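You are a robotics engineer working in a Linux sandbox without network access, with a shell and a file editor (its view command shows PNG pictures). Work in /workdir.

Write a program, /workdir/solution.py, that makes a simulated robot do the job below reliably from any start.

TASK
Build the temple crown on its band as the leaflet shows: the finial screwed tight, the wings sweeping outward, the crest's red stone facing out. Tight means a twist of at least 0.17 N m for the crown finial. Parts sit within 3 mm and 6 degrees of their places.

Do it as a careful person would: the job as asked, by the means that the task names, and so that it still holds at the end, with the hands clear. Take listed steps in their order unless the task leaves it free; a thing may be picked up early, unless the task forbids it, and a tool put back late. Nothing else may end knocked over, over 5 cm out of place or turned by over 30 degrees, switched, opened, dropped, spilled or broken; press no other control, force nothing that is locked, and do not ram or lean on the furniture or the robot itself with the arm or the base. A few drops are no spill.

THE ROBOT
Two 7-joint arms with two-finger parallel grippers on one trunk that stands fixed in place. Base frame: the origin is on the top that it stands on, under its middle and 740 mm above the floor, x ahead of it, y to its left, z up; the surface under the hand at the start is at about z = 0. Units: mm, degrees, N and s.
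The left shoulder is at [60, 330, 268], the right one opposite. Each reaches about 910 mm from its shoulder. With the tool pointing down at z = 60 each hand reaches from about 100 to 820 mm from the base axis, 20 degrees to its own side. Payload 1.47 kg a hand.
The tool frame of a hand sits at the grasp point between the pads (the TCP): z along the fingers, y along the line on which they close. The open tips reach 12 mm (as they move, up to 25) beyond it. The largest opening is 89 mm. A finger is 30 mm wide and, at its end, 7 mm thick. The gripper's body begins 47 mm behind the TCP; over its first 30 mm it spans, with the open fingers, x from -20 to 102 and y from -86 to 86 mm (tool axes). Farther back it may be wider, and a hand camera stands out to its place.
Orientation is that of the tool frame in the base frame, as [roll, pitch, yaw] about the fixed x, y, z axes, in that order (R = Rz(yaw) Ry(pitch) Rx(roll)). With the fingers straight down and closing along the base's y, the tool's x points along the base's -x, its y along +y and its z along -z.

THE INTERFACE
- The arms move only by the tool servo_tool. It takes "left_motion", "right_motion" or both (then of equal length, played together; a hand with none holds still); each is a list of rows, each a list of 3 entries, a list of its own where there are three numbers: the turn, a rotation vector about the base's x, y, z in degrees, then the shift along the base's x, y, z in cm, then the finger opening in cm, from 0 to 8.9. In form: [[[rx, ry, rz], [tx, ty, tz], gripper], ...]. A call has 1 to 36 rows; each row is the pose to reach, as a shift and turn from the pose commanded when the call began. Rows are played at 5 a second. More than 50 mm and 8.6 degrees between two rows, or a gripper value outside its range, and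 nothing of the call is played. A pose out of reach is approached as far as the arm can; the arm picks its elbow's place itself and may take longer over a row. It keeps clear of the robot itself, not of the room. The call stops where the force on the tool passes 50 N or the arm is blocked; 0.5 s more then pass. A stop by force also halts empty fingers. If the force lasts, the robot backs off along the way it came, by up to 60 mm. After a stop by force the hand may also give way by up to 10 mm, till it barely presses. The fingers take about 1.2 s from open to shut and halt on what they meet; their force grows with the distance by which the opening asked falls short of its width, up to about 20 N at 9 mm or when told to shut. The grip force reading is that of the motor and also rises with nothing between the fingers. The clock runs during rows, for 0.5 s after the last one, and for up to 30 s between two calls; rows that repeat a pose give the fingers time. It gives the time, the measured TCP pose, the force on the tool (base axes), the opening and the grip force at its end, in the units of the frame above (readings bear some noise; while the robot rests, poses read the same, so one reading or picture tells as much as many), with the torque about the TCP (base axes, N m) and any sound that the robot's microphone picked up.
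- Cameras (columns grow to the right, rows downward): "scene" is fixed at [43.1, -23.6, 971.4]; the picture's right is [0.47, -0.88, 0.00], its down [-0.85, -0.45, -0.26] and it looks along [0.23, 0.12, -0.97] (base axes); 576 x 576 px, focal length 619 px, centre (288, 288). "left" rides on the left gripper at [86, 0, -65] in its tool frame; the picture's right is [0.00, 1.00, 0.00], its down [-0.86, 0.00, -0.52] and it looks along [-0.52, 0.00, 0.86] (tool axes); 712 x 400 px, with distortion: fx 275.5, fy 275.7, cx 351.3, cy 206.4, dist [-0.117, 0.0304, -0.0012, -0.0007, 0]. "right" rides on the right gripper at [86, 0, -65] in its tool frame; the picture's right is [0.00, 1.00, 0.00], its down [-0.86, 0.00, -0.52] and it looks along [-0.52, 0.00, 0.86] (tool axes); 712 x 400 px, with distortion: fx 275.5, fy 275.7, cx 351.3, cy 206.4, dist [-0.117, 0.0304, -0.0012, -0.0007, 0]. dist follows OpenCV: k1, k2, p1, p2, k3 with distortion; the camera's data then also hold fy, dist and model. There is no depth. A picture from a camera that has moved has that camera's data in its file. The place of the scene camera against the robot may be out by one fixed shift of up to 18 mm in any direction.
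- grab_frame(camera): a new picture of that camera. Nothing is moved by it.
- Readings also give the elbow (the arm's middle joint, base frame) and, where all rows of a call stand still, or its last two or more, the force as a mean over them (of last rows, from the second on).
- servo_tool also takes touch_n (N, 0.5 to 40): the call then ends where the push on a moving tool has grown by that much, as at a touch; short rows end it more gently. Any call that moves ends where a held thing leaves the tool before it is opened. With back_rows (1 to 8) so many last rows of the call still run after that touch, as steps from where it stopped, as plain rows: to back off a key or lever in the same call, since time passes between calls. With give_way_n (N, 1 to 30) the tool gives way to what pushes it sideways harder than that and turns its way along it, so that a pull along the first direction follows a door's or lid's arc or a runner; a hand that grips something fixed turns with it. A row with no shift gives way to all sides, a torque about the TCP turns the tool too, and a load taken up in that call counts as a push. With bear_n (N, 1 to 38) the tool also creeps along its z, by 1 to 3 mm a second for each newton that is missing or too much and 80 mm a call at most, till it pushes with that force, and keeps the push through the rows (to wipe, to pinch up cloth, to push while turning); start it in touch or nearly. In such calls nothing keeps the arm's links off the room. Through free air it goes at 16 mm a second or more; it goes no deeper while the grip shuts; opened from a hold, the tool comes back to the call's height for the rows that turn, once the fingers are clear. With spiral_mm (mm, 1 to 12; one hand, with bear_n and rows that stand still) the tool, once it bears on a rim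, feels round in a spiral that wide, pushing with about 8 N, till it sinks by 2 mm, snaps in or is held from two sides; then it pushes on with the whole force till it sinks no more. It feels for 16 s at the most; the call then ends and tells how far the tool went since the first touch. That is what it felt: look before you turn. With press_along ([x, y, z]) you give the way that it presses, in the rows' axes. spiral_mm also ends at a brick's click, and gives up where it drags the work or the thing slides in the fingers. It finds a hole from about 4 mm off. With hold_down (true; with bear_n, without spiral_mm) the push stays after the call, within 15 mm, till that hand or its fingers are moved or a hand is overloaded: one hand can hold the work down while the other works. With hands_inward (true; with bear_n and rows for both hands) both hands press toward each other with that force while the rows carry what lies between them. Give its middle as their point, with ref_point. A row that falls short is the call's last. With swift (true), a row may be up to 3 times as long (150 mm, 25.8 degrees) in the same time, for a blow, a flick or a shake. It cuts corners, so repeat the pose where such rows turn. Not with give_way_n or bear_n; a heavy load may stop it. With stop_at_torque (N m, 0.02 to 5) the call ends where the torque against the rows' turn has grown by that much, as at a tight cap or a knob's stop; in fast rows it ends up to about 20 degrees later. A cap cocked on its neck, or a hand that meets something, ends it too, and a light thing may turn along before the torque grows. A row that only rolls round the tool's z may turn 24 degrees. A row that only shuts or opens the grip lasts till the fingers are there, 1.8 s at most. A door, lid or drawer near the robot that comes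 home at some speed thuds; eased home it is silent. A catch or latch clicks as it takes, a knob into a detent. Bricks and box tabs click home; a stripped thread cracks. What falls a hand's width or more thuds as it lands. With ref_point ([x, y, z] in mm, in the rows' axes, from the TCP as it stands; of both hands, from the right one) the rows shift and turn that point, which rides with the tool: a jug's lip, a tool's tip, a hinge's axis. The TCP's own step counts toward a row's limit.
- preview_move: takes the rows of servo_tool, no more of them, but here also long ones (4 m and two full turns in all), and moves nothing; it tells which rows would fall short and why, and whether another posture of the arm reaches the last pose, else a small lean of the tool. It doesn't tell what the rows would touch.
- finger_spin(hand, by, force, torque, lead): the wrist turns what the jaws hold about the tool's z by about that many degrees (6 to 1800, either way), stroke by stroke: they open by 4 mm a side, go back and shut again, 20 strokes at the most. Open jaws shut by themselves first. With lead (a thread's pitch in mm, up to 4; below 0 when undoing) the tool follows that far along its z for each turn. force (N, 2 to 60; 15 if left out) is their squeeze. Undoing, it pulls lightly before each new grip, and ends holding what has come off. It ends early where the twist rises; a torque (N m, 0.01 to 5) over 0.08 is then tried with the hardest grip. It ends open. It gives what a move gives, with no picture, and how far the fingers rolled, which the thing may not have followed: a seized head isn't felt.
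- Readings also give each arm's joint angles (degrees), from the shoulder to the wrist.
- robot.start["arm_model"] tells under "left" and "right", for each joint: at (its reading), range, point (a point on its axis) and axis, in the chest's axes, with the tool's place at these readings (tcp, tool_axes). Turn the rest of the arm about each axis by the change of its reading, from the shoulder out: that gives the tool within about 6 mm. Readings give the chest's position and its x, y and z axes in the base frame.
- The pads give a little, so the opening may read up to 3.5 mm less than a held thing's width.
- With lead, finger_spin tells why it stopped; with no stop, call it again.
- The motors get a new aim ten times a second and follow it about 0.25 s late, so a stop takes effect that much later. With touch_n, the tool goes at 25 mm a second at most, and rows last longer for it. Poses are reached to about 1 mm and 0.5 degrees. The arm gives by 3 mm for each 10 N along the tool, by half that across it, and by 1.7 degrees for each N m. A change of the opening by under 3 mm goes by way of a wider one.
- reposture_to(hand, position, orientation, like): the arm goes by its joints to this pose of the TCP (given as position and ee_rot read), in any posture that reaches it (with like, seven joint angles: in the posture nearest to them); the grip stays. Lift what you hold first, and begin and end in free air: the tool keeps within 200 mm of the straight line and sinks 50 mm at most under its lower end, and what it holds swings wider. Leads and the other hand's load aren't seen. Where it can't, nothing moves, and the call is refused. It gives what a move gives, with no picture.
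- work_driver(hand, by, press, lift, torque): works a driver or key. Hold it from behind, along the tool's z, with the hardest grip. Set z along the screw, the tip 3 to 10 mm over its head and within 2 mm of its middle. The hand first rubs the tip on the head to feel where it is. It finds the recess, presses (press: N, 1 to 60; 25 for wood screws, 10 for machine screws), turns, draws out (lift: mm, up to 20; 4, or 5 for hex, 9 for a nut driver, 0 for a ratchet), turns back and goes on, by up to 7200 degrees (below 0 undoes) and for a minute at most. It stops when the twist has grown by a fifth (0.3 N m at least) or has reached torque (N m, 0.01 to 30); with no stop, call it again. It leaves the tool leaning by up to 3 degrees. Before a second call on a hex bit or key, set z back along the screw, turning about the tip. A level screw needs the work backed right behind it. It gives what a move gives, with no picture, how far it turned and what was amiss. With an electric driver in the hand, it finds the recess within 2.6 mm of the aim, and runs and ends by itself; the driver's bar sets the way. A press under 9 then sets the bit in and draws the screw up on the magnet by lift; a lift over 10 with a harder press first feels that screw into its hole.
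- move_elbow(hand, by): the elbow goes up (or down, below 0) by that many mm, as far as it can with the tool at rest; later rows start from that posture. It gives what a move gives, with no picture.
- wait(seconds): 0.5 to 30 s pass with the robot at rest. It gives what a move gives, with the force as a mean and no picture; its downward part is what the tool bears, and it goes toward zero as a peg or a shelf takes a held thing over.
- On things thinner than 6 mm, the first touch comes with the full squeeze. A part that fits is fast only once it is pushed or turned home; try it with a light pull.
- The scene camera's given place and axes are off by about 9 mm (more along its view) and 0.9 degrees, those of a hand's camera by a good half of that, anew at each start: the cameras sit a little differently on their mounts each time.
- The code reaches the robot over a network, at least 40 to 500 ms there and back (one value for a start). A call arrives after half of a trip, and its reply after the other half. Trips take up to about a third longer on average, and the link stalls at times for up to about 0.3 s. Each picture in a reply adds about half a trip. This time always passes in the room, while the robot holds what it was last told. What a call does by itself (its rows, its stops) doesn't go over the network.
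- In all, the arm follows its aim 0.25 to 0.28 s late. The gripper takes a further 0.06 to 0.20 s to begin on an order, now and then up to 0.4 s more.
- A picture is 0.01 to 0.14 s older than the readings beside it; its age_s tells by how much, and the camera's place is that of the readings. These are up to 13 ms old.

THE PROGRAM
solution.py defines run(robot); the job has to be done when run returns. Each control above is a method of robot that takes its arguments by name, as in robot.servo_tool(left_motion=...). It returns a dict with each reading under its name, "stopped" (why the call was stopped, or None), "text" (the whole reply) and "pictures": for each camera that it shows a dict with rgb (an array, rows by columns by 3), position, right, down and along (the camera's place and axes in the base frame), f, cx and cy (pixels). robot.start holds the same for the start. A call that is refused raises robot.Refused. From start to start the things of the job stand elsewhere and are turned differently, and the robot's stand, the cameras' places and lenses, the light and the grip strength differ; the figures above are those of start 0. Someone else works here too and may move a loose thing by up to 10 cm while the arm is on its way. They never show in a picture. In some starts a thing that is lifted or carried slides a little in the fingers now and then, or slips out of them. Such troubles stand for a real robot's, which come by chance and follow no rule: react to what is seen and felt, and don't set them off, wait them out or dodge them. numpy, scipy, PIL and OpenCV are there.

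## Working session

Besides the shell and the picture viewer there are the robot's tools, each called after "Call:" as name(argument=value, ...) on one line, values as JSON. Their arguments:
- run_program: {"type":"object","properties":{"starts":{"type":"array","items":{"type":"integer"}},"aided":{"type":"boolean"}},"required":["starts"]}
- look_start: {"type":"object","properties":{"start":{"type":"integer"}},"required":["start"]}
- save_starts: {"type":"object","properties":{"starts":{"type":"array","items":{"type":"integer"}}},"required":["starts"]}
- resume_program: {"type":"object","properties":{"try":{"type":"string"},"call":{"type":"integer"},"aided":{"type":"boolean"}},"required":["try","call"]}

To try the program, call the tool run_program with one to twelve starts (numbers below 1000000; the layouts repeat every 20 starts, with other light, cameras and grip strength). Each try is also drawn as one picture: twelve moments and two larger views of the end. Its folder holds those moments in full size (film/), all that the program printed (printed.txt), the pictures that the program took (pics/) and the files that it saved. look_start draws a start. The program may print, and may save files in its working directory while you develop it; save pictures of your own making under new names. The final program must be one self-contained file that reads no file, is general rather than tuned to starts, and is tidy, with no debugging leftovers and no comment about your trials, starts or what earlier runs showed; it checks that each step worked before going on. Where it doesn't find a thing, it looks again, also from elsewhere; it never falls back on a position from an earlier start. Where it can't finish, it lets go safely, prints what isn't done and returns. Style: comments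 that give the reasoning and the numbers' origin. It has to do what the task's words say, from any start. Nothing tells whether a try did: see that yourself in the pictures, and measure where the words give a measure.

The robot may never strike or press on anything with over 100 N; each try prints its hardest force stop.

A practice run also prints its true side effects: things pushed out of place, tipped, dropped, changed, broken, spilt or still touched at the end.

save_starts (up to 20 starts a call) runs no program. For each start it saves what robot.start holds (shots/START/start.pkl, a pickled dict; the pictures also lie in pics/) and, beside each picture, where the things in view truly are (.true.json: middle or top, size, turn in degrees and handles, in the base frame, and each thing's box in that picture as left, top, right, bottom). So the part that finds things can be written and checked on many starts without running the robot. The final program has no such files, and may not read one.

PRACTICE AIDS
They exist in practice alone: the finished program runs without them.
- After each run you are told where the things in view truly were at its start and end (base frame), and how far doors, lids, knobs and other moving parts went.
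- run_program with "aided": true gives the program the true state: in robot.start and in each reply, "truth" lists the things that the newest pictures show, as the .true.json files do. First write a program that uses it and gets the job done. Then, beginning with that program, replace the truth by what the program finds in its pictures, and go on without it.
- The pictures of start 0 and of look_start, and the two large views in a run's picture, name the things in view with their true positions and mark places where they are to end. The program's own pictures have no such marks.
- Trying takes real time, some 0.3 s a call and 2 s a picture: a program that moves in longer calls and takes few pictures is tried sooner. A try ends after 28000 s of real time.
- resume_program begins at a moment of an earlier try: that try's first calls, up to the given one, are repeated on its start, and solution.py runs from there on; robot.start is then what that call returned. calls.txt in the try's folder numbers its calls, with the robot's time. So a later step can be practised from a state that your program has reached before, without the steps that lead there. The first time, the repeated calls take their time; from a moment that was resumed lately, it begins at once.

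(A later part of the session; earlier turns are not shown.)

```bash
cd /workdir; cat dev/src/40_*
```

```text
# --------------------------------------------------------------------------- shapes as a camera sees them

# A tone is a mix of red, green and blue that is higher inside an edge than outside it.
BRIGHT = np.array([0.1, 0.7, 0.2])  # little red, so that the red felt counts as dark
GOLDEN = np.array([0.3, 0.8, -1.1])
GREY = np.array([-1.2, 0.8, 0.4])  # grey against the red felt
EITHER = np.zeros(3)  # any change of colour will do
PLATE = 4  # the thickness of fan, wings and crest


def edge_samples(points, tangents, first, second, tone, sharp):
    """Rows of: point, tangent, normals of the two faces that meet there, tone, and whether it is a crease.

    A smooth edge shows only where it is the silhouette; a crease shows whenever its first face does.
    """
    columns = np.broadcast_arrays(points, unit(tangents), unit(first), unit(second), tone, np.full(3, float(sharp)))
    return np.concatenate(columns, axis=-1).reshape(-1, 18)[:, :16]


def line(a, b, first, second, tone, spacing=2.0):
    a, b = np.array(a, float), np.array(b, float)
    count = max(1, int(np.linalg.norm(b - a) / spacing))
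    return edge_samples(a + np.outer((np.arange(count) + 0.5) / count, b - a), b - a, first, second, tone, True)


def rectangle(centre, half_x, half_y, tone, spacing=2.0):
    """The rim of a level face."""
    return np.vstack([line(centre + out * depth - along * (length - 1), centre + out * depth + along * (length - 1),
                           Z, out, tone, spacing)
                      for out, depth, along, length in ((X, half_x, Y, half_y), (-X, half_x, Y, half_y),
                                                        (Y, half_y, X, half_x), (-Y, half_y, X, half_x))])


def spokes(count):
    angles = np.arange(count) * 2 * np.pi / count
    return np.stack([np.cos(angles), np.sin(angles), np.zeros(count)], axis=1)


def rim(radius, height, tone, up=1, side=(1, 0)):
    """The round edge of a level face that looks up (or down); side is the normal of the wall, (out, up)."""
    out = spokes(int(np.clip(radius * 3, 16, 100)))
    return edge_samples(out * radius + Z * height, np.cross(Z, out), Z * up, out * side[0] + Z * side[1], tone, True)


def wall(profile, tone):
    """The silhouette of a turned surface; the profile lists (radius, height) from the bottom upward."""
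    profile, out, half_step = np.array(profile, float), spokes(60), np.tan(np.pi / 60)
    around, slopes = np.cross(Z, out), unit(np.diff(profile, axis=0))
    normals = [out * rise - Z * spread for spread, rise in slopes]
    samples = [edge_samples(out * radius + Z * height, around, below, above, tone, False)
               for (radius, height), below, above in zip(profile[1:], normals, normals[1:])
               if np.cross(below[0], above[0])[1] < 0]  # a hollow is never a silhouette
    for low, high, (spread, rise), normal in zip(profile, profile[1:], slopes, normals):
        count = max(1, round(np.linalg.norm(high - low) / 2))
        skew = around * half_step * rise
        samples += [edge_samples(out * radius + Z * height, out * spread + Z * rise, normal + skew, normal - skew,
                                 tone, False)
                    for radius, height in low + np.outer((np.arange(count) + 0.5) / count, high - low)]
    return np.vstack(samples)


def cutout(corners, tone):
    """The silhouette of a plate in the x-z plane; its corners (x, z) run anticlockwise from the tab."""
    corners = np.array([[x, 0, z] for x, z in corners], float)
    edges = np.vstack([line(a + face * PLATE / 2, b + face * PLATE / 2, face, np.cross(Y, b - a), tone)
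                       for a, b in zip(corners, corners[1:]) for face in (Y, -Y)])
    edges[:, 15] = 0
    return edges


class Shape:
    """Edges for finding a thing in pictures, solids that enclose it, and cores that can hide its own edges."""

    def __init__(self, name, edges, solids, cores=()):
        self.name, self.edges, self.solids, self.cores = name, np.vstack(edges), solids, cores
        self.points = np.vstack([solid.surface(7) for solid in solids] or [np.zeros(3)])
        self.middle = (self.points.min(axis=0) + self.points.max(axis=0)) / 2

    def covers(self, pose):
        """Solids that are sure to be there when the shape is at this pose."""
        return []

    def outline(self, eye):
        """The edges that show from the eye (in the shape's frame): points, tangents, outward directions, tones."""
        points, tangents, first, second, tones = (self.edges[:, k:k + 3] for k in range(0, 15, 3))
        sight = unit(eye - points)
        sees_first, sees_second = np.sum(first * sight, axis=1) > 0, np.sum(second * sight, axis=1) > 0
        crease = sees_first & sees_second & (self.edges[:, 15] > 0)
        shown = np.flatnonzero((crease | (sees_first != sees_second))
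                               & (np.abs(np.sum(tangents * sight, axis=1)) < 0.95))
        for core in self.cores:
            shown = shown[~core.hides(points[shown], eye, -0.6)]
        off_first = second - first * np.sum(first * second, axis=1, keepdims=True)
        outward = np.where(crease[:, None], off_first, first + second)[shown]
        across = unit(np.cross(tangents[shown], sight[shown]))
        return points[shown], tangents[shown], across * np.sign(np.sum(across * outward, axis=1))[:, None], tones[shown]


class Thing:
    """A shape at a pose. `doubt` is how far the pose may be off: mm along, then degrees about the axes of `axes`."""

    def __init__(self, shape, pose, doubt=(0,) * 6, axes=None):
        self.shape, self.pose, self.doubt = shape, pose, np.array(doubt, float)
        self.axes = shifted(moved(pose, shape.middle)[0]) if axes is None else axes
        self.support = 0.0  # the share of its edges that the last fit found in the pictures

    def solids(self):
        return [solid.at(self.pose) for solid in self.shape.solids]


class View:
    """A picture from a hand camera."""

    def __init__(self, picture, arm, tool, hiders):
        self.picture, self.arm, self.tool, self.hiders = picture, arm, tool, hiders
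        self.rgb = cv2.GaussianBlur(picture["rgb"].astype(np.float32), (0, 0), 0.6)

    @property
    def camera(self):
        # The tool's reading is good to 0.2 mm; the place that comes with a picture only to 1 mm.
        return self.tool @ CAMERA_MOUNT @ self.arm.mount_error

    def project(self, points):
        """Pixel positions, by OpenCV's lens model; points far outside the picture get one outside it."""
        camera, lens = self.camera, self.picture
        local = (points - place(camera)) @ camera[:3, :3]
        depth = np.maximum(local[..., 2], 1e-3)
        x, y = np.clip(local[..., 0] / depth, -2.5, 2.5), np.clip(local[..., 1] / depth, -2.5, 2.5)
        k1, k2, p1, p2, k3 = lens["dist"]
        r2 = x * x + y * y
        gain = 1 + r2 * (k1 + r2 * (k2 + r2 * k3))
        return np.stack([lens["f"] * (x * gain + 2 * p1 * x * y + p2 * (r2 + 2 * x * x)) + lens["cx"],
                         lens["fy"] * (y * gain + p1 * (r2 + 2 * y * y) + 2 * p2 * x * y) + lens["cy"]], axis=-1)

    def grain(self, point):
        """The pixels that count as one at that point: from nearer than 200 mm, a shape's own errors outweigh them."""
        return max(1.0, 200 / np.linalg.norm(place(self.camera) - point))

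    def frames(self, points):
        pixels = self.project(points)
        return np.all((pixels > 6) & (pixels < np.array(self.rgb.shape[1::-1]) - 7), axis=-1)

    def shows(self, points, others=()):
        """Whether the points are in the picture with no finger or other solid in front of them."""
        shown, eye, solids = self.frames(points), place(self.camera), [*self.hiders, *others]
        if shown.any():
            # Only a solid whose bounding ball reaches into the cone of sight needs the exact test.
            sight = points[shown].mean(axis=0) - eye
            balls = np.array([solid.middle for solid in solids]) - eye
            spans = np.array([solid.size + 1 for solid in solids]) / np.linalg.norm(balls, axis=1)
            gaps = angle_between(balls, sight) - np.degrees(np.arcsin(np.minimum(spans, 1)))
            for k in np.flatnonzero(gaps < angle_between(points[shown] - eye, sight).max()):
                shown[shown] = ~solids[k].hides(points[shown], eye, 1.0)
        return shown

    def expects(self, shape, pose, others):
        """The shape's edges that should show: points, their pixels per mm outward, normals in the picture, tones."""
        points, tangents, outward, tones = shape.outline(moved(inverse(pose), place(self.camera))[0])
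        shown = self.shows(moved(pose, points), [*others, *shape.covers(pose)])
        points, tangents, outward = moved(pose, points[shown]), tangents[shown], outward[shown] @ pose[:3, :3].T
        pixels = self.project(points)
        normals = unit(self.project(points + tangents @ pose[:3, :3].T * 0.1) - pixels)[:, ::-1] * [1, -1]
        rates = np.sum((self.project(points + outward * 0.1) - pixels) * normals, axis=1, keepdims=True) / 0.1
        return points, outward * np.abs(rates), normals * np.sign(rates), tones[shown]

    def colours(self, pixels):
        grid = pixels.reshape(len(pixels), -1, 2).astype(np.float32)
        found = cv2.remap(self.rgb, grid, None, cv2.INTER_LINEAR, borderMode=cv2.BORDER_REPLICATE)
        return found.reshape(pixels.shape[:-1] + (3,))


def edge_strength(inner, outer, tones):
    """The step of the tone from outside to inside, as a share of the brightness there."""
    step = inner - outer
    toned = np.where(np.any(tones != 0, axis=-1), np.sum(step * tones, axis=-1), np.linalg.norm(step, axis=-1) / 1.5)
    return toned, toned / ((inner + outer).mean(axis=-1) / 2 + 30)


def firmness(contrast):
    """0 for grain and soft shading, 1 for a clear edge."""
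    return np.clip((contrast - 0.03) / 0.12, 0, 1)


def match_edges(thing, view, reach, others=()):
    """Searches across each expected edge, up to `reach` grains, for the real one.

    Returns the edge points, the grains that the edge moves per mm of each, the grains that it is off,
    and how firmly it was found.
    """
    points, rates, normals, tones = view.expects(thing.shape, thing.pose, others)
    if not len(points):
        return points, rates, np.zeros(0), np.zeros(0)
    pixels, along = view.project(points), normals[:, ::-1] * [1, -1]
    grain = view.grain(points.mean(axis=0))
    reach *= grain
    offsets = np.arange(-reach - 1.5, reach + 1.6, 0.5)
    profiles = np.mean([view.colours((pixels + along * side)[:, None] + normals[:, None] * offsets[:, None])
                        for side in (-1, 0, 1)], axis=0)
    step, contrast = edge_strength(profiles[:, :-4], profiles[:, 4:], tones[:, None])
    before, peak, after, offsets = step[:, :-2], step[:, 1:-1], step[:, 2:], offsets[3:-3]
    firm = firmness(contrast[:, 1:-1]) * (peak >= before) * (peak > after)
    best = np.arange(len(points)), np.argmax(firm * (np.abs(contrast[:, 1:-1]) ** 0.5)
                                             * np.exp(-(offsets / reach) ** 2), axis=1)
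    fraction = (after[best] - before[best]) / np.maximum(2 * (2 * peak[best] - before[best] - after[best]), 1e-6)
    return points, rates / grain, (offsets[best[1]] + 0.5 * np.clip(fraction, -0.5, 0.5)) / grain, firm[best]


MOUNT_DOUBT = np.array([8, 8, 8, 0.7, 0.7, 0.7])  # mm and degrees by which a camera may sit off its mount


def nudged(pose, axes, change):
    return axes @ shifted(change[:3]) @ turned(change[3:]) @ inverse(axes) @ pose


def fit(things, views, reaches, calibrate=(), others=()):
    """Moves the things, and the mounts of the cameras named, until the shapes' edges lie on the pictures' edges.

    This is Gauss-Newton with the doubts as priors. The search narrows from one reach to the next.
    """
    doubt = np.concatenate([thing.doubt for thing in things] + [MOUNT_DOUBT for _ in calibrate])
    origins = [thing.pose for thing in things] + [arm.mount_error for arm in calibrate]
    change = np.zeros(len(doubt))
    for reach in reaches:
        normal, pull = np.zeros((len(doubt),) * 2), np.zeros(len(doubt))
        for number, thing in enumerate(things):
            blockers = list(others) + [solid for other in things if other is not thing for solid in other.solids()]
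            found = expected = 0
            for view in views:
                points, rates, offsets, firm = match_edges(thing, view, reach, blockers)
                found, expected = found + np.sum(firm * np.exp(-offsets ** 2)), expected + len(points)
                jacobian = np.zeros((len(points), len(doubt)))
                movers = [(number, thing.axes, 1)] + [(len(things) + k, view.camera, -1)
                                                      for k, arm in enumerate(calibrate) if arm is view.arm]
                for k, axes, sign in movers:
                    levers = np.radians(np.cross(points - place(axes), rates))
                    jacobian[:, 6 * k:6 * k + 6] = sign * np.hstack([rates @ axes[:3, :3], levers @ axes[:3, :3]])
                weights = firm / (1 + (offsets / (reach / 3)) ** 2) ** 2
                normal += jacobian.T @ (jacobian * weights[:, None])
                pull += jacobian.T @ (offsets * weights)
            thing.support = found / max(expected, 20)
        prior = 1 / np.maximum(doubt, 1e-4) ** 2
        change += np.linalg.solve(normal + np.diag(prior), pull - prior * change)
        for thing, origin, step in zip(things, origins, change.reshape(-1, 6)):
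            thing.pose = nudged(origin, thing.axes, step)
        for arm, origin, step in zip(calibrate, origins[len(things):], change.reshape(-1, 6)[len(things):]):
            arm.mount_error = origin @ nudged(np.eye(4), np.eye(4), step)
```

```bash
cd /workdir; cat dev/src/50_* dev/src/60_*
```

```text
# --------------------------------------------------------------------------- the board and the crown
# All sizes were measured from calibrated hand camera pictures. A part's frame is at its foot, z up.

BOARD_TOP, BOARD_HALF = 12, np.array([160, 320])
BOARD = Shape("board", [rectangle(Z * BOARD_TOP, 149.9, 309.9, -BRIGHT, 10),
                        rectangle(Z * 11.2, 159.8, 319.7, BRIGHT, 10)], [])
# The table and the board, and room left for what stands round it: the leaflet leans back behind it,
# a heaped basket is to its left and folded shirts are to its right.
SURROUNDINGS = [column(2000, -100, 0), Solid([*-BOARD_HALF, -100], [*BOARD_HALF, BOARD_TOP]),
                Solid([0, -900, -100], [400, 900, 400], frame=shifted(X * 170) @ turned(Y * 33)),
                Solid([-170, 322, 0], [400, 900, 70]), Solid([-170, 335, 0], [400, 900, 160]),
                Solid([-170, -900, 0], [400, -325, 50])]
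HOLDER = Solid([-15, -9, 0], [15, 9, 13])  # the wooden block that a plate stands in, in the plate's frame
HOLDER_FLOOR = 2  # above the felt

# The band's frame is level with the table, 12 mm under its bed. The crest's socket is toward -y.
BED_RADIUS, BED_TOP, ROD_TOP, SOCKET_TOP, SOCKET_FLOOR = 75, 33, 158, 60, 47
SOCKETS = [(0, 40, 12.4), (47.5, 0, 9.4), (-47.5, 0, 9.4), (0, -40, 9.4)]  # x, y, half the length
SOCKET_STONE = np.array([0, -46, 52])
BAND_RIMS = [rim(35.1, 64.9, BRIGHT), rim(75.1, 32.8, GREY), wall([(2.6, 75), (2.6, 140)], EITHER)]
SOCKET_RIMS = [edges for x, y, half in SOCKETS
               for edges in (rectangle(np.array([x, y, SOCKET_TOP - 0.3]), half, 5.25, BRIGHT),
                             rectangle(np.array([x, y, SOCKET_TOP + 0.2]), half - 2.9, 2.35, -BRIGHT))]
BAND_BODY = [column(BED_RADIUS, BOARD_TOP, BED_TOP), column(35.5, BED_TOP, 65), column(3, 65, ROD_TOP)]
SOCKET_BODIES = [Solid([x - half, y - 5.25, 44], [x + half, y + 5.25, SOCKET_TOP]) for x, y, half in SOCKETS]


class Grips:
    """Ways to hold a part that all find it equally wide: tool poses in its frame, each with a cost."""

    def __init__(self, width, poses_and_costs):
        self.width = width
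        self.poses, self.costs = (np.array(values) for values in zip(*poses_and_costs))
        self.approach = min(width + 26, FULL_OPENING)  # the opening that goes down over it
        # The tower leaves a finger hardly any room behind a plate's face.
        self.release = min(width + (5 if width == PLATE else 9), FULL_OPENING)


class Part(Shape):
    """A shape that can be handled.

    `spins` are the turns that leave it the same; `postures` are the ways it may rest, the usual ones and the others.
    """

    def __init__(self, name, edges, solids, cores, grips, spins, postures, flat):
        super().__init__(name, edges, solids, cores)
        self.grips, self.spins, self.postures, self.flat = grips, spins, postures, flat

    def in_holder(self, pose):
        """Nothing else keeps a plate upright on the board."""
        return self.flat and pose[2, 2] > 0.95 and pose[2, 3] < BOARD_TOP + 8

    def covers(self, pose):
        return [HOLDER.at(pose)] if self.in_holder(pose) else []


def grip_at(point, orientation, width, side, depth):
    """The tool pose that has the point `depth` behind the fingertips and `side` off the pads' middle."""
    return shifted(point) @ orientation @ shifted([-side, 0, depth - fingertip(width)])


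def round_part(name, edges, solids, cores, waist):
    """A turned part, held across its widest ring, `waist` above its foot."""
    width, height = 2 * solids[0].half[0], solids[-1].high[2]
    grips = []
    for tilt in (0, 15, -15, 30, -30, 40, -40, 50, -50, 60, -60, 75, -75, 90, -90):
        # The waist is as far inside both edges of the pad as leaves the pad's corner 2.5 mm above the foot.
        inset = (waist - 2.5) / (np.cos(np.radians(tilt)) + abs(np.sin(np.radians(tilt))))
        side = np.sign(tilt) * (inset - 16)
        grips.append((grip_at(Z * waist, pointing(0, tilt), width, side, inset), abs(tilt) / 12))
    # Held half-way between its foot and its side, a part that is upside down can be laid over.
    grips += [(grip_at(Z * (height - 18), pointing(0, tilt), width, 0, 6), 8) for tilt in (135, -135)]
    postures = [np.eye(4), turned(Y * 180)], [*all_round(6, turned(Y * 20)), *all_round(12, turned(Y * 90))]
    return Part(name, edges, solids, cores, [Grips(width, grips)], all_round(24), postures, flat=False)


def tier(name, profile):
    (base, _), (bulge, waist), _, (top, height) = profile
    edges = [rim(top, height, BRIGHT, side=(1, 0.4)), rim(3.2, height, -BRIGHT), wall(profile, EITHER),
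             rim(base, 0, BRIGHT, up=-1)[::2], rim(3.2, 0, -BRIGHT, up=-1)]
    solids = [column(bulge, 0, waist), column(bulge, waist, height, taper=bulge - top - 0.5)]
    return round_part(name, edges, solids, [], waist)


def slab(left, right, bottom, top):
    return Solid([left, -PLATE / 2, bottom], [right, PLATE / 2, top])


def face_grips(points):
    """Pads on a plate's faces, over one of the points (x, z). Over the tab it is least apt to swivel."""
    return Grips(PLATE, [(grip_at([x, 0, z], pointing(heading, tilt), PLATE, side, 10),
                          np.hypot(2 * x, z - 30) / 20 + abs(side) / 10 + abs(tilt) / 30)
                         for (x, z), heading, tilt, side
                         in itertools.product(points, (0, 180), range(-60, 61, 10), (-7, 0, 7))])


def edge_grips(width, x, z, skew=0):
    """Pads on a plate's edges, across the point (x, z), on a line that is turned by the skew."""
    return Grips(width, [(grip_at([x, 0, z], turned(Y * skew) @ pointing(heading, tilt), width, side, 10),
                          abs(side) / 10 + abs(tilt) / 20)
                         for heading, tilt, side in itertools.product((90, -90), range(-70, 71, 10), (-7, 0, 7))])


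def plate(name, corners, tab, tone, solids, grips):
    """A flat ornament on a 14 mm tab; `tab` is half its width."""
    edges = [cutout([(-tab, 0), (tab, 0), (tab, 14), *corners, (-tab, 14), (-tab, 0)], tone)]
    postures = all_round(4), [*all_round(24, turned(X * 90)), *all_round(24, turned(-X * 90))]
    return Part(name, edges, solids + [slab(-tab, tab, 0, 14)], [], grips, all_round(1), postures, flat=True)


LARGE = tier("large tier", [(28.2, 0), (29.2, 13), (26.3, 24.4), (24, 31)])
MEDIUM = tier("medium tier", [(22, 0), (23, 12.4), (20.4, 20.8), (18, 27)])
SMALL = tier("small tier", [(15.8, 0), (16.6, 10.4), (13.9, 17.6), (11.6, 23)])
FINIAL_BODY = [column(12.2, 0, 13), column(7.1, 13, 29)]
FINIAL_PROFILE = [(0, 0), (12.2, 0), (12.2, 13), (7.1, 16.8), (10, 25), (7, 30), (3.2, 36), (0.6, 42)]
FINIAL = round_part("finial", [wall(FINIAL_PROFILE, GOLDEN)], FINIAL_BODY + [column(10, 18, 30), column(5, 30, 42)],
                    FINIAL_BODY, 9)
FAN = plate("fan", [(40.8 * np.sin(a), 53.1 - 40.8 * np.cos(a)) for a in np.radians(np.linspace(17, 343, 45))], 9,
            EITHER, [column(40.8, -PLATE / 2, PLATE / 2).at(shifted(Z * 53.1) @ turned(X * 90))],
            [edge_grips(81.6, 0, 53.1), face_grips([(-20, 74), (20, 74)])])
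# A wing sweeps toward its +x.
WING = plate("wing", [(10, 14), (16, 23.2), (20.8, 42), (23, 64.5), (3, 56), (-9, 42), (-12, 27), (-8.8, 14)], 6,
             GOLDEN, [slab(-12, 17, 14, 28), slab(-11, 22, 28, 48), slab(-3, 23, 48, 57), slab(8, 23, 57, 64)],
             [face_grips([(6, 40), (12, 48), (13, 54)])])
CREST_SIDE = [(9.8, 14), (16.8, 24), (19.2, 35.6), (14.4, 49.3)]
CREST = plate("crest", CREST_SIDE + [(0, 68.6)] + [(-x, z) for x, z in CREST_SIDE[::-1]], 6, GOLDEN,
              [slab(-19, 19, 14, 50), slab(-12, 12, 50, 59), slab(-5, 5, 59, 68)],
              [face_grips([(-11, 48), (-7, 53), (7, 53), (11, 48)]), edge_grips(38.4, 0, 35.6)])
CREST_STONE = np.array([0, -2.5, 37])

# The leaflet's steps, with each part's seat in the band's frame. The stone and the wings' tips point outward.
FLIP = turned(Z * 180)
STEPS = [(LARGE, shifted(Z * 66)), (MEDIUM, shifted(Z * 97)), (SMALL, shifted(Z * 124)), (FINIAL, shifted(Z * 147)),
         (FAN, shifted([0, 40, SOCKET_FLOOR])), (WING, shifted([47.5, 0, SOCKET_FLOOR])),
         (WING, shifted([-47.5, 0, SOCKET_FLOOR]) @ FLIP), (CREST, shifted([0, -40, SOCKET_FLOOR]))]
THREAD_LENGTH, THREAD_PITCH = 6.5, 1.5  # the finial meets the thread this far above its seat


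def band_shape(mounted, with_sockets=True):
    """The band, partly hidden by the parts on it. Without its sockets and plates it looks the same all round."""
    solids = BAND_BODY + SOCKET_BODIES * with_sockets + [solid.at(seat) for part, seat in mounted
                                                         for solid in part.solids if with_sockets or not part.flat]
    return Shape("band", BAND_RIMS + SOCKET_RIMS * with_sockets, solids, solids)


# --------------------------------------------------------------------------- finding things

def likeness(shape, poses, view, others):
    """For poses that differ by a small shift: how much of the shape's outline the picture shows there, 0 to 1."""
    middle = poses[len(poses) // 2]
    points, _, normals, tones = view.expects(shape, middle, others)
    if not len(points):
        return np.zeros(len(poses))
    some = slice(None, None, len(points) // 40 + 1)
    pixels = view.project(points[some] + (place(poses) - place(middle))[:, None])
    across = 2 * view.grain(place(middle)) * normals[some]
    contrast = edge_strength(view.colours(pixels - across), view.colours(pixels + across), tones[some])[1]
    return firmness(contrast / 2).sum(axis=1) / max(len(points[some]), 20)


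def best_views(views, point, others, count):
    """Views that show the point from about 200 mm away, and from directions that differ."""
    views = [view for view in views if view.shows(point[None], others)[0]]
    sights, chosen = np.array([place(view.camera) - point for view in views]).reshape(-1, 3), []
    faults = np.abs(np.log(np.linalg.norm(sights, axis=1) / 200))
    for _ in range(min(count, len(views))):
        best = np.argmin(faults)
        chosen.append(views[best])
        faults += np.exp(-angle_between(sights, sights[best]) / 20)
        faults[best] = np.inf
    return chosen


def search(shape, guesses, doubt, others=(), tries=3, axes=None):
    """The best fit of the shape from the likeliest guesses. A guess is an array of shifted poses with its views."""
    rivals = [(np.zeros(len(poses)), poses, views) for poses, views in guesses if views]
    for k in range(max([len(views) for _, views in guesses])):  # picture by picture, the worse two thirds drop out
        rivals = [(scores + likeness(shape, poses, views[k % len(views)], others), poses, views)
                  for scores, poses, views in rivals]
        rivals = sorted(rivals, key=lambda rival: -rival[0].max())[:max(len(rivals) // 3, 3 * tries)]
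    best = Thing(shape, np.eye(4))
    for scores, poses, views in rivals[:tries]:
        thing = Thing(shape, poses[np.argmax(scores)], doubt, axes)
        fit([thing], views, (4, 3, 2, 1.5), others=others)
        best = max(best, thing, key=lambda candidate: candidate.support)
    return best


def stone_side(pose, stone, beside, views, others):
    """Above 0 if a red stone is at that point of the -y side, below 0 if it is on the far side, 0 if unseen.

    Gold and silver both mirror the red felt, so the stone's redness is weighed against the metal `beside` mm away.
    """
    seen = []
    for side, frame in ((1, pose), (-1, pose @ FLIP)):
        points = moved(frame, stone + np.outer([0, -beside, beside], X))
        for view in views:
            facing = unit(place(view.camera) - points[0]) @ -frame[:3, 1]
            if facing > 0.25 and view.shows(points - frame[:3, 1] * 2, others).all():
                colours = view.colours(view.project(points))
                green = colours[:, 1] / (colours[:, 0] + 10)
                seen.append(side * (green[1:].min() - green[0] - 0.1) * facing)
    return sum(seen)
```

```bash
cd /workdir; cat dev/src/70_*
```

```text
# --------------------------------------------------------------------------- what is on the table

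FOUND = 0.42  # the share of a thing's edges that has to show: 0.5 to 0.8 do on the thing itself, under 0.4 elsewhere
ROUND_DOUBT, PLATE_DOUBT, BAND_DOUBT = (3, 3, 3, 10, 10, 0), (3, 3, 2, 4, 4, 5), (3, 3, 0, 0, 0, 3)


class Table:
    """Where the board, the band and the parts are, as the hand cameras have last shown them."""

    def __init__(self, arms):
        self.arms = arms
        self.board = self.band = None
        self.mounted = []  # the steps that are done
        self.loose = []  # the other parts, as far as they were found
        self.holders = []  # (part, pose) of each plate that was seen standing in its holder
        self.surveys = 0

    def surroundings(self):
        return [solid.at(self.board.pose) for solid in SURROUNDINGS] if self.board else []

    def things(self, without=None):
        return [solid for thing in [self.band] + self.loose if thing is not without for solid in thing.solids()]

    def solids(self, without=None):
        """Everything that a hand has to keep off."""
        return self.surroundings() + [HOLDER.at(pose) for _, pose in self.holders] + self.things(without)

    def park(self):
        for arm in self.arms:
            arm.park(self.surroundings())

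    def views_from(self, arm, aims):
        """Pictures for aims of (target, heading, tilt, distance). The other arm makes way first."""
        if arm.part:
            return []  # the part would be in the way
        arm.partner.park(self.surroundings())
        views = [arm.look_at(np.array(target, float), *way, self.surroundings()) for target, *way in aims]
        return [view for view in views if view]

    def overviews(self):
        """Each arm looks over its half of the table, and at every new survey from a little elsewhere."""
        turn = (0, 30, -30)[self.surveys % 3]
        self.surveys += 1
        return [view for arm in self.arms for view in self.views_from(arm, [
            ([x, y * arm.outward, 0], turn - heading * arm.outward, tilt, 360)
            for x, y, heading, tilt in ((290, 290, 0, 25), (290, 70, 0, 25), (240, 150, 130, 10))])]

    def orbit(self, arm, band, turns=(-110, 0, 110)):
        """Pictures from round the band; the turns count from the far side as the arm's shoulder sees it."""
        target = place(band.pose) + Z * 70
        distance = 235 + 40 * (len(self.mounted) > 2)  # the finial makes the crown taller
        beyond = heading_of(target - arm.shoulder)
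        return self.views_from(arm, [(target, beyond + turn, -5, distance) for turn in turns])

    def survey(self):
        """Finds everything afresh."""
        views = self.overviews()
        if self.band and self.refit_band(views):
            views += self.orbit(self.nearest_arm(place(self.band.pose)), self.band)
        else:
            views += self.find_band(views)
        # From above the plates are seen edge-on; their faces show from before and behind the board.
        middle = moved(self.board.pose, np.array([-45, -200, 45]))[0]
        views += self.views_from(self.nearest_arm(middle), [(middle, 0, -15, 270), (middle, 165, -10, 250)])
        self.park()
        self.find_parts(views)

    def nearest_arm(self, point):
        return min(self.arms, key=lambda arm: np.linalg.norm(arm.shoulder - point))

    def find_band(self, overviews):
        """Finds board and band and, by them, how the cameras really sit on the hands. Returns the new pictures."""

        def roughly(shape, middles, half, step):
            # Until the cameras are calibrated their pictures disagree by several pixels, so each stands alone.
            found = max((search(shape, [(spread(shifted(middle), grid(half, half, step)), [view]) for middle in middles],
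                                (5, 5, 10, 0, 0, 1), tries=2) for view in overviews), key=lambda thing: thing.support)
            if found.support < FOUND:
                raise Trouble(f"the {shape.name} is not to be seen")
            return Thing(shape, shifted(place(found.pose) * [1, 1, 0]), (15, 15, 0, 0, 0, 1))

        self.board = board = self.board or roughly(BOARD, grid(40, 240, 40).reshape(-1, 3) + X * 320, 20, 4)
        band = roughly(band_shape(self.mounted, False), grid(180, 300, 60).reshape(-1, 3) + place(board.pose), 30, 3)
        orbits = [view for arm in self.arms[::-1] for view in self.orbit(arm, band, (-140, -70, 0, 70, 140))]
        views = overviews + orbits
        fit([band, board], views, (24, 16, 12, 8, 5, 3, 2), calibrate=self.arms)
        shape = band_shape(self.mounted)
        band = search(shape, [(pose[None], orbits[::2]) for pose in band.pose @ all_round(120)], BAND_DOUBT, tries=2)
        # The sockets look nearly the same after half a turn; the stone on the crest's socket tells the front.
        side = stone_side(band.pose, SOCKET_STONE, 7, orbits, band.solids())
        band = Thing(shape, band.pose @ FLIP if side < 0 else band.pose, BAND_DOUBT)
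        fit([band, board], views, (3, 2, 1.5, 1.5), calibrate=self.arms)
        if band.support < FOUND or abs(side) < 0.05:
            raise Trouble("the band does not show clearly")
        self.band = band
        return orbits

    def refit_band(self, views, others=()):
        """Follows a small shift of the band. False if it is no longer there."""
        band = Thing(band_shape(self.mounted), self.band.pose, BAND_DOUBT)
        fit([band], views, (5, 3, 2, 1.5), others=others)
        if band.support > FOUND:
            self.band = band
        return band.support > FOUND

    def rested(self, part, posture, spots):
        """The part's poses with its middle over the spots, let down on the table, the board or the band's bed."""
        points = moved(posture, part.points - part.middle)
        points = points[points[:, 2] < points[:, 2].min() + BOARD_TOP]
        under = spots.reshape(-1, 1, 3) + points
        ground = BOARD_TOP * np.all(np.abs(moved(inverse(self.board.pose), under)[..., :2]) < BOARD_HALF, axis=-1)
        ground[np.linalg.norm((under - place(self.band.pose))[..., :2], axis=-1) < BED_RADIUS] = BED_TOP
        poses = spread(posture @ shifted(-part.middle), spots * [1, 1, 0])
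        poses[:, 2, 3] += (ground - points[:, 2]).max(axis=1) + HOLDER_FLOOR * (part.flat and posture[2, 2] > 0.9)
        return poses

    def find_parts(self, views):
        """Looks for every part not on the band yet: where it last was, then resting in the usual ways, then in any."""
        missing, earlier = [part for part, _ in STEPS[len(self.mounted):]], self.loose
        self.loose = []
        if thing := self.find_at_seat(views):
            self.loose.append(thing)
            missing.pop(0)
        for thing in earlier:
            if thing.shape in missing and self.find(thing.shape, [thing.pose[None]], views, FOUND):
                missing.remove(thing.shape)
        tiles = moved(self.board.pose, grid(199.5, 285, 57).reshape(-1, 3) - 55 * X)  # the board and the mat before it
        # A part in an unusual posture can look a little like one in a usual posture, so that has to fit well.
        for rank, needed in ((0, FOUND + 0.08), (1, FOUND)):
            for part in list(missing):
                guesses = [self.rested(part, posture, grid(27, 27, 3) + tile)
                           for tile in tiles for posture in part.postures[rank]]
                if self.find(part, guesses, views, needed):
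                    missing.remove(part)

    def find(self, part, guesses, views, needed):
        """Lists the part as loose if it fits at one of the guesses, and is neither a known thing again nor unclear."""
        others = self.things()
        near = functools.cache(lambda *spot: best_views(views, np.array(spot), [], 6))
        guesses = [(poses, near(*moved(poses[len(poses) // 2], part.middle)[0].round(-1))) for poses in guesses]
        thing = search(part, guesses, PLATE_DOUBT if part.flat else ROUND_DOUBT, others, tries=6)
        if thing.support < needed or clearance(moved(thing.pose, part.middle)[None], others)[0] < 3:
            return False
        if part is CREST:
            side = stone_side(thing.pose, CREST_STONE, 9, views, others)
            if abs(side) < 0.02:
                return False
            thing.pose = thing.pose @ FLIP if side < 0 else thing.pose
        self.loose.append(thing)
        if part.in_holder(thing.pose) and all(apart(thing.pose, pose)[0] > 20 for _, pose in self.holders):
            self.holders.append((part, shifted(place(thing.pose)) @ turned(Z * heading_of(thing.pose[:3, 0]))))
        return True

    def find_at_seat(self, views):
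        """The part of the next step if it is on the band at or a little above its seat, else None."""
        part, seat = STEPS[len(self.mounted)]
        others = [solid for solid in self.band.solids() if solid.half[0] > 3]  # the rod is inside the part
        poses = spread(self.band.pose @ seat, np.outer(np.arange(0, 12, 1.5), Z))
        near = best_views(views, moved(poses[0], part.middle)[0] + Z * 20, [], 6)
        thing = search(part, [(poses, near)], (1, 1, 3, 3, 3, 3 * part.flat), others)
        return thing if thing.support > FOUND else None

    def rests(self, part):
        """Poses in which the part could be left: in a free holder, or at the two roomiest places on the board."""
        if part.flat:
            return np.array([pose @ turn for kind, pose in self.holders for turn in (np.eye(4), FLIP)
                             if (kind is FAN) == (part is FAN)  # the fan's tab is wider than the others
                             and all(apart(pose, thing.pose)[0] > 20 for thing in self.loose)]).reshape(-1, 4, 4)
        spots = moved(self.board.pose, grid(80, 200, 20).reshape(-1, 3) + Z * (BOARD_TOP + 15))
        room = clearance(spots[:, None], self.solids()[len(SURROUNDINGS):], far=120.0)
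        first = spots[np.argmax(room)]
        second = spots[np.argmax(room * (np.linalg.norm(spots - first, axis=1) > 80))]
        return np.vstack([self.rested(part, posture, np.array([first, second]))
                          for posture in [*all_round(6), *all_round(6, turned(Y * 90))]])
```

```bash
cd /workdir; cat dev/src/80_*
```

```text
# --------------------------------------------------------------------------- the job

TRIES = 6  # for each step
TIGHT = 0.25  # N m: the 0.17 asked for, and a margin for the wrist sensor's noise of about 0.05

Plan = collections.namedtuple("Plan", "score arm thing spin grips grip goal")


class Builder:
    """Carries the parts to their seats."""

    def __init__(self, robot):
        self.arms = left, right = Arm(robot, "left"), Arm(robot, "right")
        left.partner, right.partner = right, left
        self.table = Table((right, left))

    def options(self, things, goals):
        """Plans that pick up one of the things and bring it to one of the goals with one grip, the best first."""
        part, plans = things[0].shape, []
        for arm, thing, grips in itertools.product(self.arms, things, part.grips):
            solids = self.table.solids(without=thing)
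            picks = thing.pose @ part.spins[None] @ grips.poses[:, None]
            # The hand comes straight down, so the fingers must point downward and be level with each other.
            usable = (picks[..., 2, 2] < -0.45) & (np.abs(picks[..., 2, 1]) < 0.25)
            at_pick = np.full(usable.shape, -np.inf)
            at_pick[usable] = arm.merit(picks[usable], hand_points(grips.approach, grips.width), solids)
            places = goals[None] @ grips.poses[:, None]
            usable = np.isfinite(at_pick.max(axis=1))[:, None] & (places[..., 2, 2] < 0.1)
            at_goal = np.full(usable.shape, -np.inf)
            at_goal[usable] = arm.merit(places[usable], hand_points(grips.width), solids)
            scores = at_pick.max(axis=1) + at_goal.max(axis=1) - grips.costs
            plans += [Plan(scores[k], arm, thing, part.spins[np.argmax(at_pick[k])], grips, grips.poses[k],
                           goals[np.argmax(at_goal[k])]) for k in np.flatnonzero(np.isfinite(scores))]
        return sorted(plans, key=lambda plan: -plan.score)

    def plan(self, things, goals):
        """The best of the options that the robot confirms it can reach; None if there is none."""
        around = self.table.surroundings()
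        for plan in self.options(things, goals)[:20]:
            if (plan.arm.reaches(plan.thing.pose @ plan.spin @ plan.grip, plan.grips.approach, around)
                    and plan.arm.reaches(plan.goal @ plan.grip, plan.grips.width, around)):
                return plan
        return None

    def pick(self, plan):
        _, arm, thing, spin, grips, grip, _ = plan
        part, table = thing.shape, self.table
        top = moved(thing.pose, part.points)[:, 2].max()
        tool = thing.pose @ spin @ grip
        lift = top + 20 - moved(tool, hand_points(grips.width))[:, 2].min()
        arm.travel(raised(tool, lift), table.surroundings())
        # It may have been moved since it was last seen.
        seen = Thing(part, thing.pose, (2, 2, 0.5, 1, 1, 2 * part.flat))
        fit([seen], [arm.look()], (4, 3, 2, 1.5), others=table.band.solids()[:2])
        if seen.support < (0.25 if part.flat else FOUND):
            raise Trouble(f"the {part.name} is no longer where it was")
        tool = seen.pose @ spin @ grip
        arm.set_opening(grips.approach)
        arm.settle(raised(tool, lift))
        arm.glide(raised(tool, 4), 10, touch_n=6)
        if not arm.stopped:
            arm.settle(raised(tool, 2))
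            arm.glide(tool, touch_n=6)
        if place(arm.pose)[2] > place(tool)[2] + 3:
            raise Trouble(f"the hand met something on its way down to the {part.name}")
        arm.part, arm.grips, arm.held = part, grips, inverse(arm.pose) @ seen.pose @ spin
        arm.held[1, 3] = inverse(grip)[1, 3]  # the fingers centre it
        arm.set_opening(0)
        table.loose.remove(thing)
        if not arm.holds():
            self.release(arm)
            raise Trouble(f"the fingers did not close properly on the {part.name}")
        arm.glide(raised(arm.pose, 25), 6)
        if arm.stopped or not arm.holds():
            raise Trouble(f"the {part.name} did not come up with the hand")

    def measure_hold(self, arm, view):
        """Finds the part between the fingers. It can only have slid and swivelled in the plane of the pads."""
        part, tool = arm.part, arm.pose
        pads = tool @ shifted(Z * (fingertip(arm.grips.width) - 10))
        slides = grid(10, 10, 2)[..., [0, 2, 1]] @ tool[:3, :3].T
        guesses = [(spread(nudged(tool @ arm.held, pads, np.r_[0, 0, 0, Y * swivel]), slides), [view])
                   for swivel in range(-24, 25, 6)]
        seen = search(part, guesses, (3, 0.5, 3, 1, 5, 1), self.table.band.solids(), axes=pads)
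        if seen.support < 0.3:
            raise Trouble(f"the {part.name} does not show clearly in the hand")
        arm.held = inverse(tool) @ seen.pose

    def choose(self, arm, goals):
        """Which of the goals the hand can best bring its part to, as it really holds it."""
        tools, width = goals @ inverse(arm.held), arm.grips.width
        # A light touch of the fingers does no harm, since the part goes down by feel.
        merits = arm.merit(tools, hand_points(width), self.table.solids(), slack=2.5)
        for best in np.argsort(-merits)[:6]:
            if np.isfinite(merits[best]) and arm.reaches(tools[best], width, self.table.surroundings()):
                return best
        raise Trouble(f"there is no room for the hand as it holds the {arm.part.name}")

    def show(self, arm):
        """A hand's own camera sees a plate held by its faces only edge-on, so the other hand's camera looks."""
        around = self.table.surroundings()
        poses = np.array([shifted([330, y * arm.outward, 230]) @ turned(Z * yaw)
                          for y in (60, 0, 120) for yaw in (0, 180, 25, -25, 155, 205)])
        merits = arm.merit(poses @ inverse(arm.held), hand_points(PLATE), around) - np.arange(len(poses)) / 10
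        arm.travel(poses[np.argmax(merits)] @ inverse(arm.held), around)
        pose = arm.pose @ arm.held
        face = pose[:3, 1] * np.sign(pose[1, 1]) * arm.partner.outward
        view = arm.partner.look_at(moved(pose, Z * 25)[0], heading_of(face), -45, 200, around)
        if view is None:
            raise Trouble("the other hand cannot look at the plate")
        self.measure_hold(arm, view)
        arm.partner.park(around)

    def bring(self, arm, goals, height):
        """Brings the held part to a height above the best of the goals. Returns its number and a picture."""
        by_faces = arm.grips.width == PLATE
        if by_faces:
            self.show(arm)
        best = self.choose(arm, goals)
        arm.travel(raised(goals[best] @ inverse(arm.held), height), self.table.surroundings())
        view = arm.look()
        if not by_faces:
            self.measure_hold(arm, view)
            self.choose(arm, goals[best][None])
        return best, view

    def insert(self, arm, goal, depth):
        """Lowers the part to its goal by touch. For the last `depth` mm it runs in a slot or on the rod."""
        part, tool = arm.part, goal @ inverse(arm.held)

        def height():
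            return place(arm.pose)[2] - place(tool)[2]

        arm.glide(raised(tool, depth + 4), 10, touch_n=5)
        if arm.stopped:
            raise Trouble(f"the {part.name} met something above its place")
        arm.settle(raised(tool, depth + 3))
        arm.glide(raised(tool, max(depth - 8, -2)), 2, touch_n=4)
        if depth and height() > depth - 2.2 and arm.holds():
            arm.rows(still(0, 2), bear_n=8, spiral_mm=3, press_along=[0, 0, -1])
            if height() > depth - 2.8:
                raise Trouble(f"the {part.name} did not go in")
        if depth > 8 and height() > 0.5:
            arm.glide(raised(arm.pose, -height() - 3), 5, touch_n=8)
        # A tier that the fingers keep just off its seat slides down the rod by itself.
        if height() > (3 if part.flat else 10) or not arm.holds():
            raise Trouble(f"the {part.name} did not go all the way down")

    def release(self, arm):
        arm.part = None
        arm.set_opening(arm.grips.release)
        arm.glide(raised(arm.pose, 30), 10, touch_n=8)

    def seat(self, arm, seats):
        """Puts the held part on the band, in one of the equivalent seats."""
        table = self.table
        depth = (SOCKET_TOP if arm.part.flat else ROD_TOP) - seats[0, 2, 3]
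        for tries_left in (2, 1, 0):
            try:
                best, view = self.bring(arm, table.band.pose @ seats, depth + 25)
                if not table.refit_band([view], arm.load_solids()):
                    table.find_band(table.overviews())
                    table.park()
                    raise Trouble("the band was no longer where it had been")
                self.insert(arm, table.band.pose @ seats[best], depth)
                return self.release(arm)
            except Trouble:
                if not tries_left or not arm.holds():
                    raise

    def put_down(self, arm, rests):
        depth = HOLDER.high[2] * arm.part.flat
        best, _ = self.bring(arm, rests, depth + 25)
        self.insert(arm, rests[best], depth)
        self.release(arm)

    def tighten(self, finial):
        """Screws the finial down from straight above, with the fingers centred on the rod. Returns the arm."""
        table, grips = self.table, FINIAL.grips[0]
        tools = raised(table.band.pose, place(finial.pose)[2]) @ all_round(24, grips.poses[0])
        points, solids = hand_points(grips.approach), table.solids(without=finial)
        table.park()
        # The wrist needs room to roll both ways.
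        merits = [arm.merit(tools, points, solids) - np.abs(arm.chain.solve(tools)[0][:, 6]) / 30 for arm in self.arms]
        which, best = np.unravel_index(np.argmax(merits), np.shape(merits))
        arm, tool = self.arms[which], tools[best]
        arm.travel(raised(tool, 60), table.surroundings())
        if not table.refit_band([arm.look()], finial.solids()):
            raise Trouble("the band is no longer where it was")
        tool[:2, 3] = place(table.band.pose)[:2]
        arm.set_opening(grips.approach)
        arm.glide(raised(tool, 3), 10, touch_n=5)
        if arm.stopped:
            raise Trouble("the hand met something on its way down to the finial")
        arm.settle(tool)
        for _ in range(6):  # one call gives 20 strokes, which is about a third of the thread
            arm.call("finger_spin", hand=arm.side, by=1800, force=15, torque=TIGHT, lead=THREAD_PITCH)
            if arm.stopped:
                break
        tight = "torque asked for" in str(arm.stopped)
        arm.set_opening(grips.approach)
        arm.glide(raised(arm.pose, 45), 10, touch_n=8)
        if not tight:
            raise Trouble("the finial did not come tight")
        return arm

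    def check_seat(self, arm):
        """Looks at the part just put on the band, and lists it as loose there."""
        table = self.table
        part, _ = STEPS[len(table.mounted)]
        views = table.orbit(arm, table.band)
        thing = table.find_at_seat(views) if table.refit_band(views) else None
        if thing is None:
            raise Trouble(f"the {part.name} is not to be seen on the band")
        table.loose = [other for other in table.loose if apart(other.pose, thing.pose)[0] > 15] + [thing]

    def seated(self, part, seat, above=0):
        """The loose thing that is within 2.5 mm and 5 degrees of the seat, or up to so much higher; else None."""
        for thing in self.table.loose:
            offset = inverse(self.table.band.pose @ seat) @ thing.pose
            distance = np.linalg.norm(place(offset) - Z * np.clip(offset[2, 3], 0, above))
            angle = np.linalg.norm(turn_of(offset)) if part.flat else angle_between(offset[:3, 2], Z)
            if thing.shape is part and distance < 2.5 and angle < 5:
                return thing
        return None

    def step(self, part, seat):
        """One try at a step, from what the table was last seen to hold."""
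        table, thread = self.table, THREAD_LENGTH * (part is FINIAL)
        if not self.seated(part, seat, 1.2 * thread):
            things = [thing for thing in table.loose if thing.shape is part]
            if not things:
                raise Trouble(f"the {part.name} is not to be seen")
            table.park()
            seats = raised(seat, thread) @ part.spins
            plan = self.plan(things, table.band.pose @ seats)
            if plan is None:
                self.detour(things, table.band.pose @ seats)
                raise Trouble(f"the {part.name} had to be put down for a new grip")
            self.pick(plan)
            self.seat(plan.arm, seats)
            self.check_seat(plan.arm)
        if thread and (finial := self.seated(part, seat, 1.2 * thread)):
            self.check_seat(self.tighten(finial))
        thing = self.seated(part, seat)
        if thing is None:
            raise Trouble(f"the {part.name} is not at its place")
        table.loose.remove(thing)
        table.mounted.append((part, seat))
        table.band.shape = band_shape(table.mounted)

    def detour(self, things, goals):
        """No one grip takes the part from where it is to its seat, so it goes to a rest from where one does."""
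        part = things[0].shape
        rests = np.array([rest for rest in self.table.rests(part) if self.options([Thing(part, rest)], goals)])
        plan = self.plan(things, rests) if len(rests) else None
        if plan is None:
            raise Trouble(f"no hand can get the {part.name} to its place")
        self.pick(plan)
        self.put_down(plan.arm, rests)

    def clear_hands(self):
        """Puts down whatever is still held, and parks both arms."""
        for arm in self.arms:
            if arm.holds():
                self.put_down(arm, self.table.rests(arm.part))
            arm.part = None
        for arm in self.arms:
            arm.park(self.table.surroundings())
            arm.set_opening(FULL_OPENING)

    def build(self):
        known = False
        for part, seat in STEPS:
            for tries_left in range(TRIES - 1, -1, -1):
                try:
                    if not known:
                        self.clear_hands()
                        self.table.survey()
                    self.step(part, seat)
                    known = True
                    break
                except Trouble as trouble:
                    known = False
                    print(f"{part.name}: {trouble}")
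                    if not tries_left:
                        return


def run(robot):
    builder = Builder(robot)
    builder.build()
    builder.clear_hands()
    left = [part.name for part, _ in STEPS[len(builder.table.mounted):]]
    print("Not done: " + ", ".join(left) if left else "The crown is built.")
```

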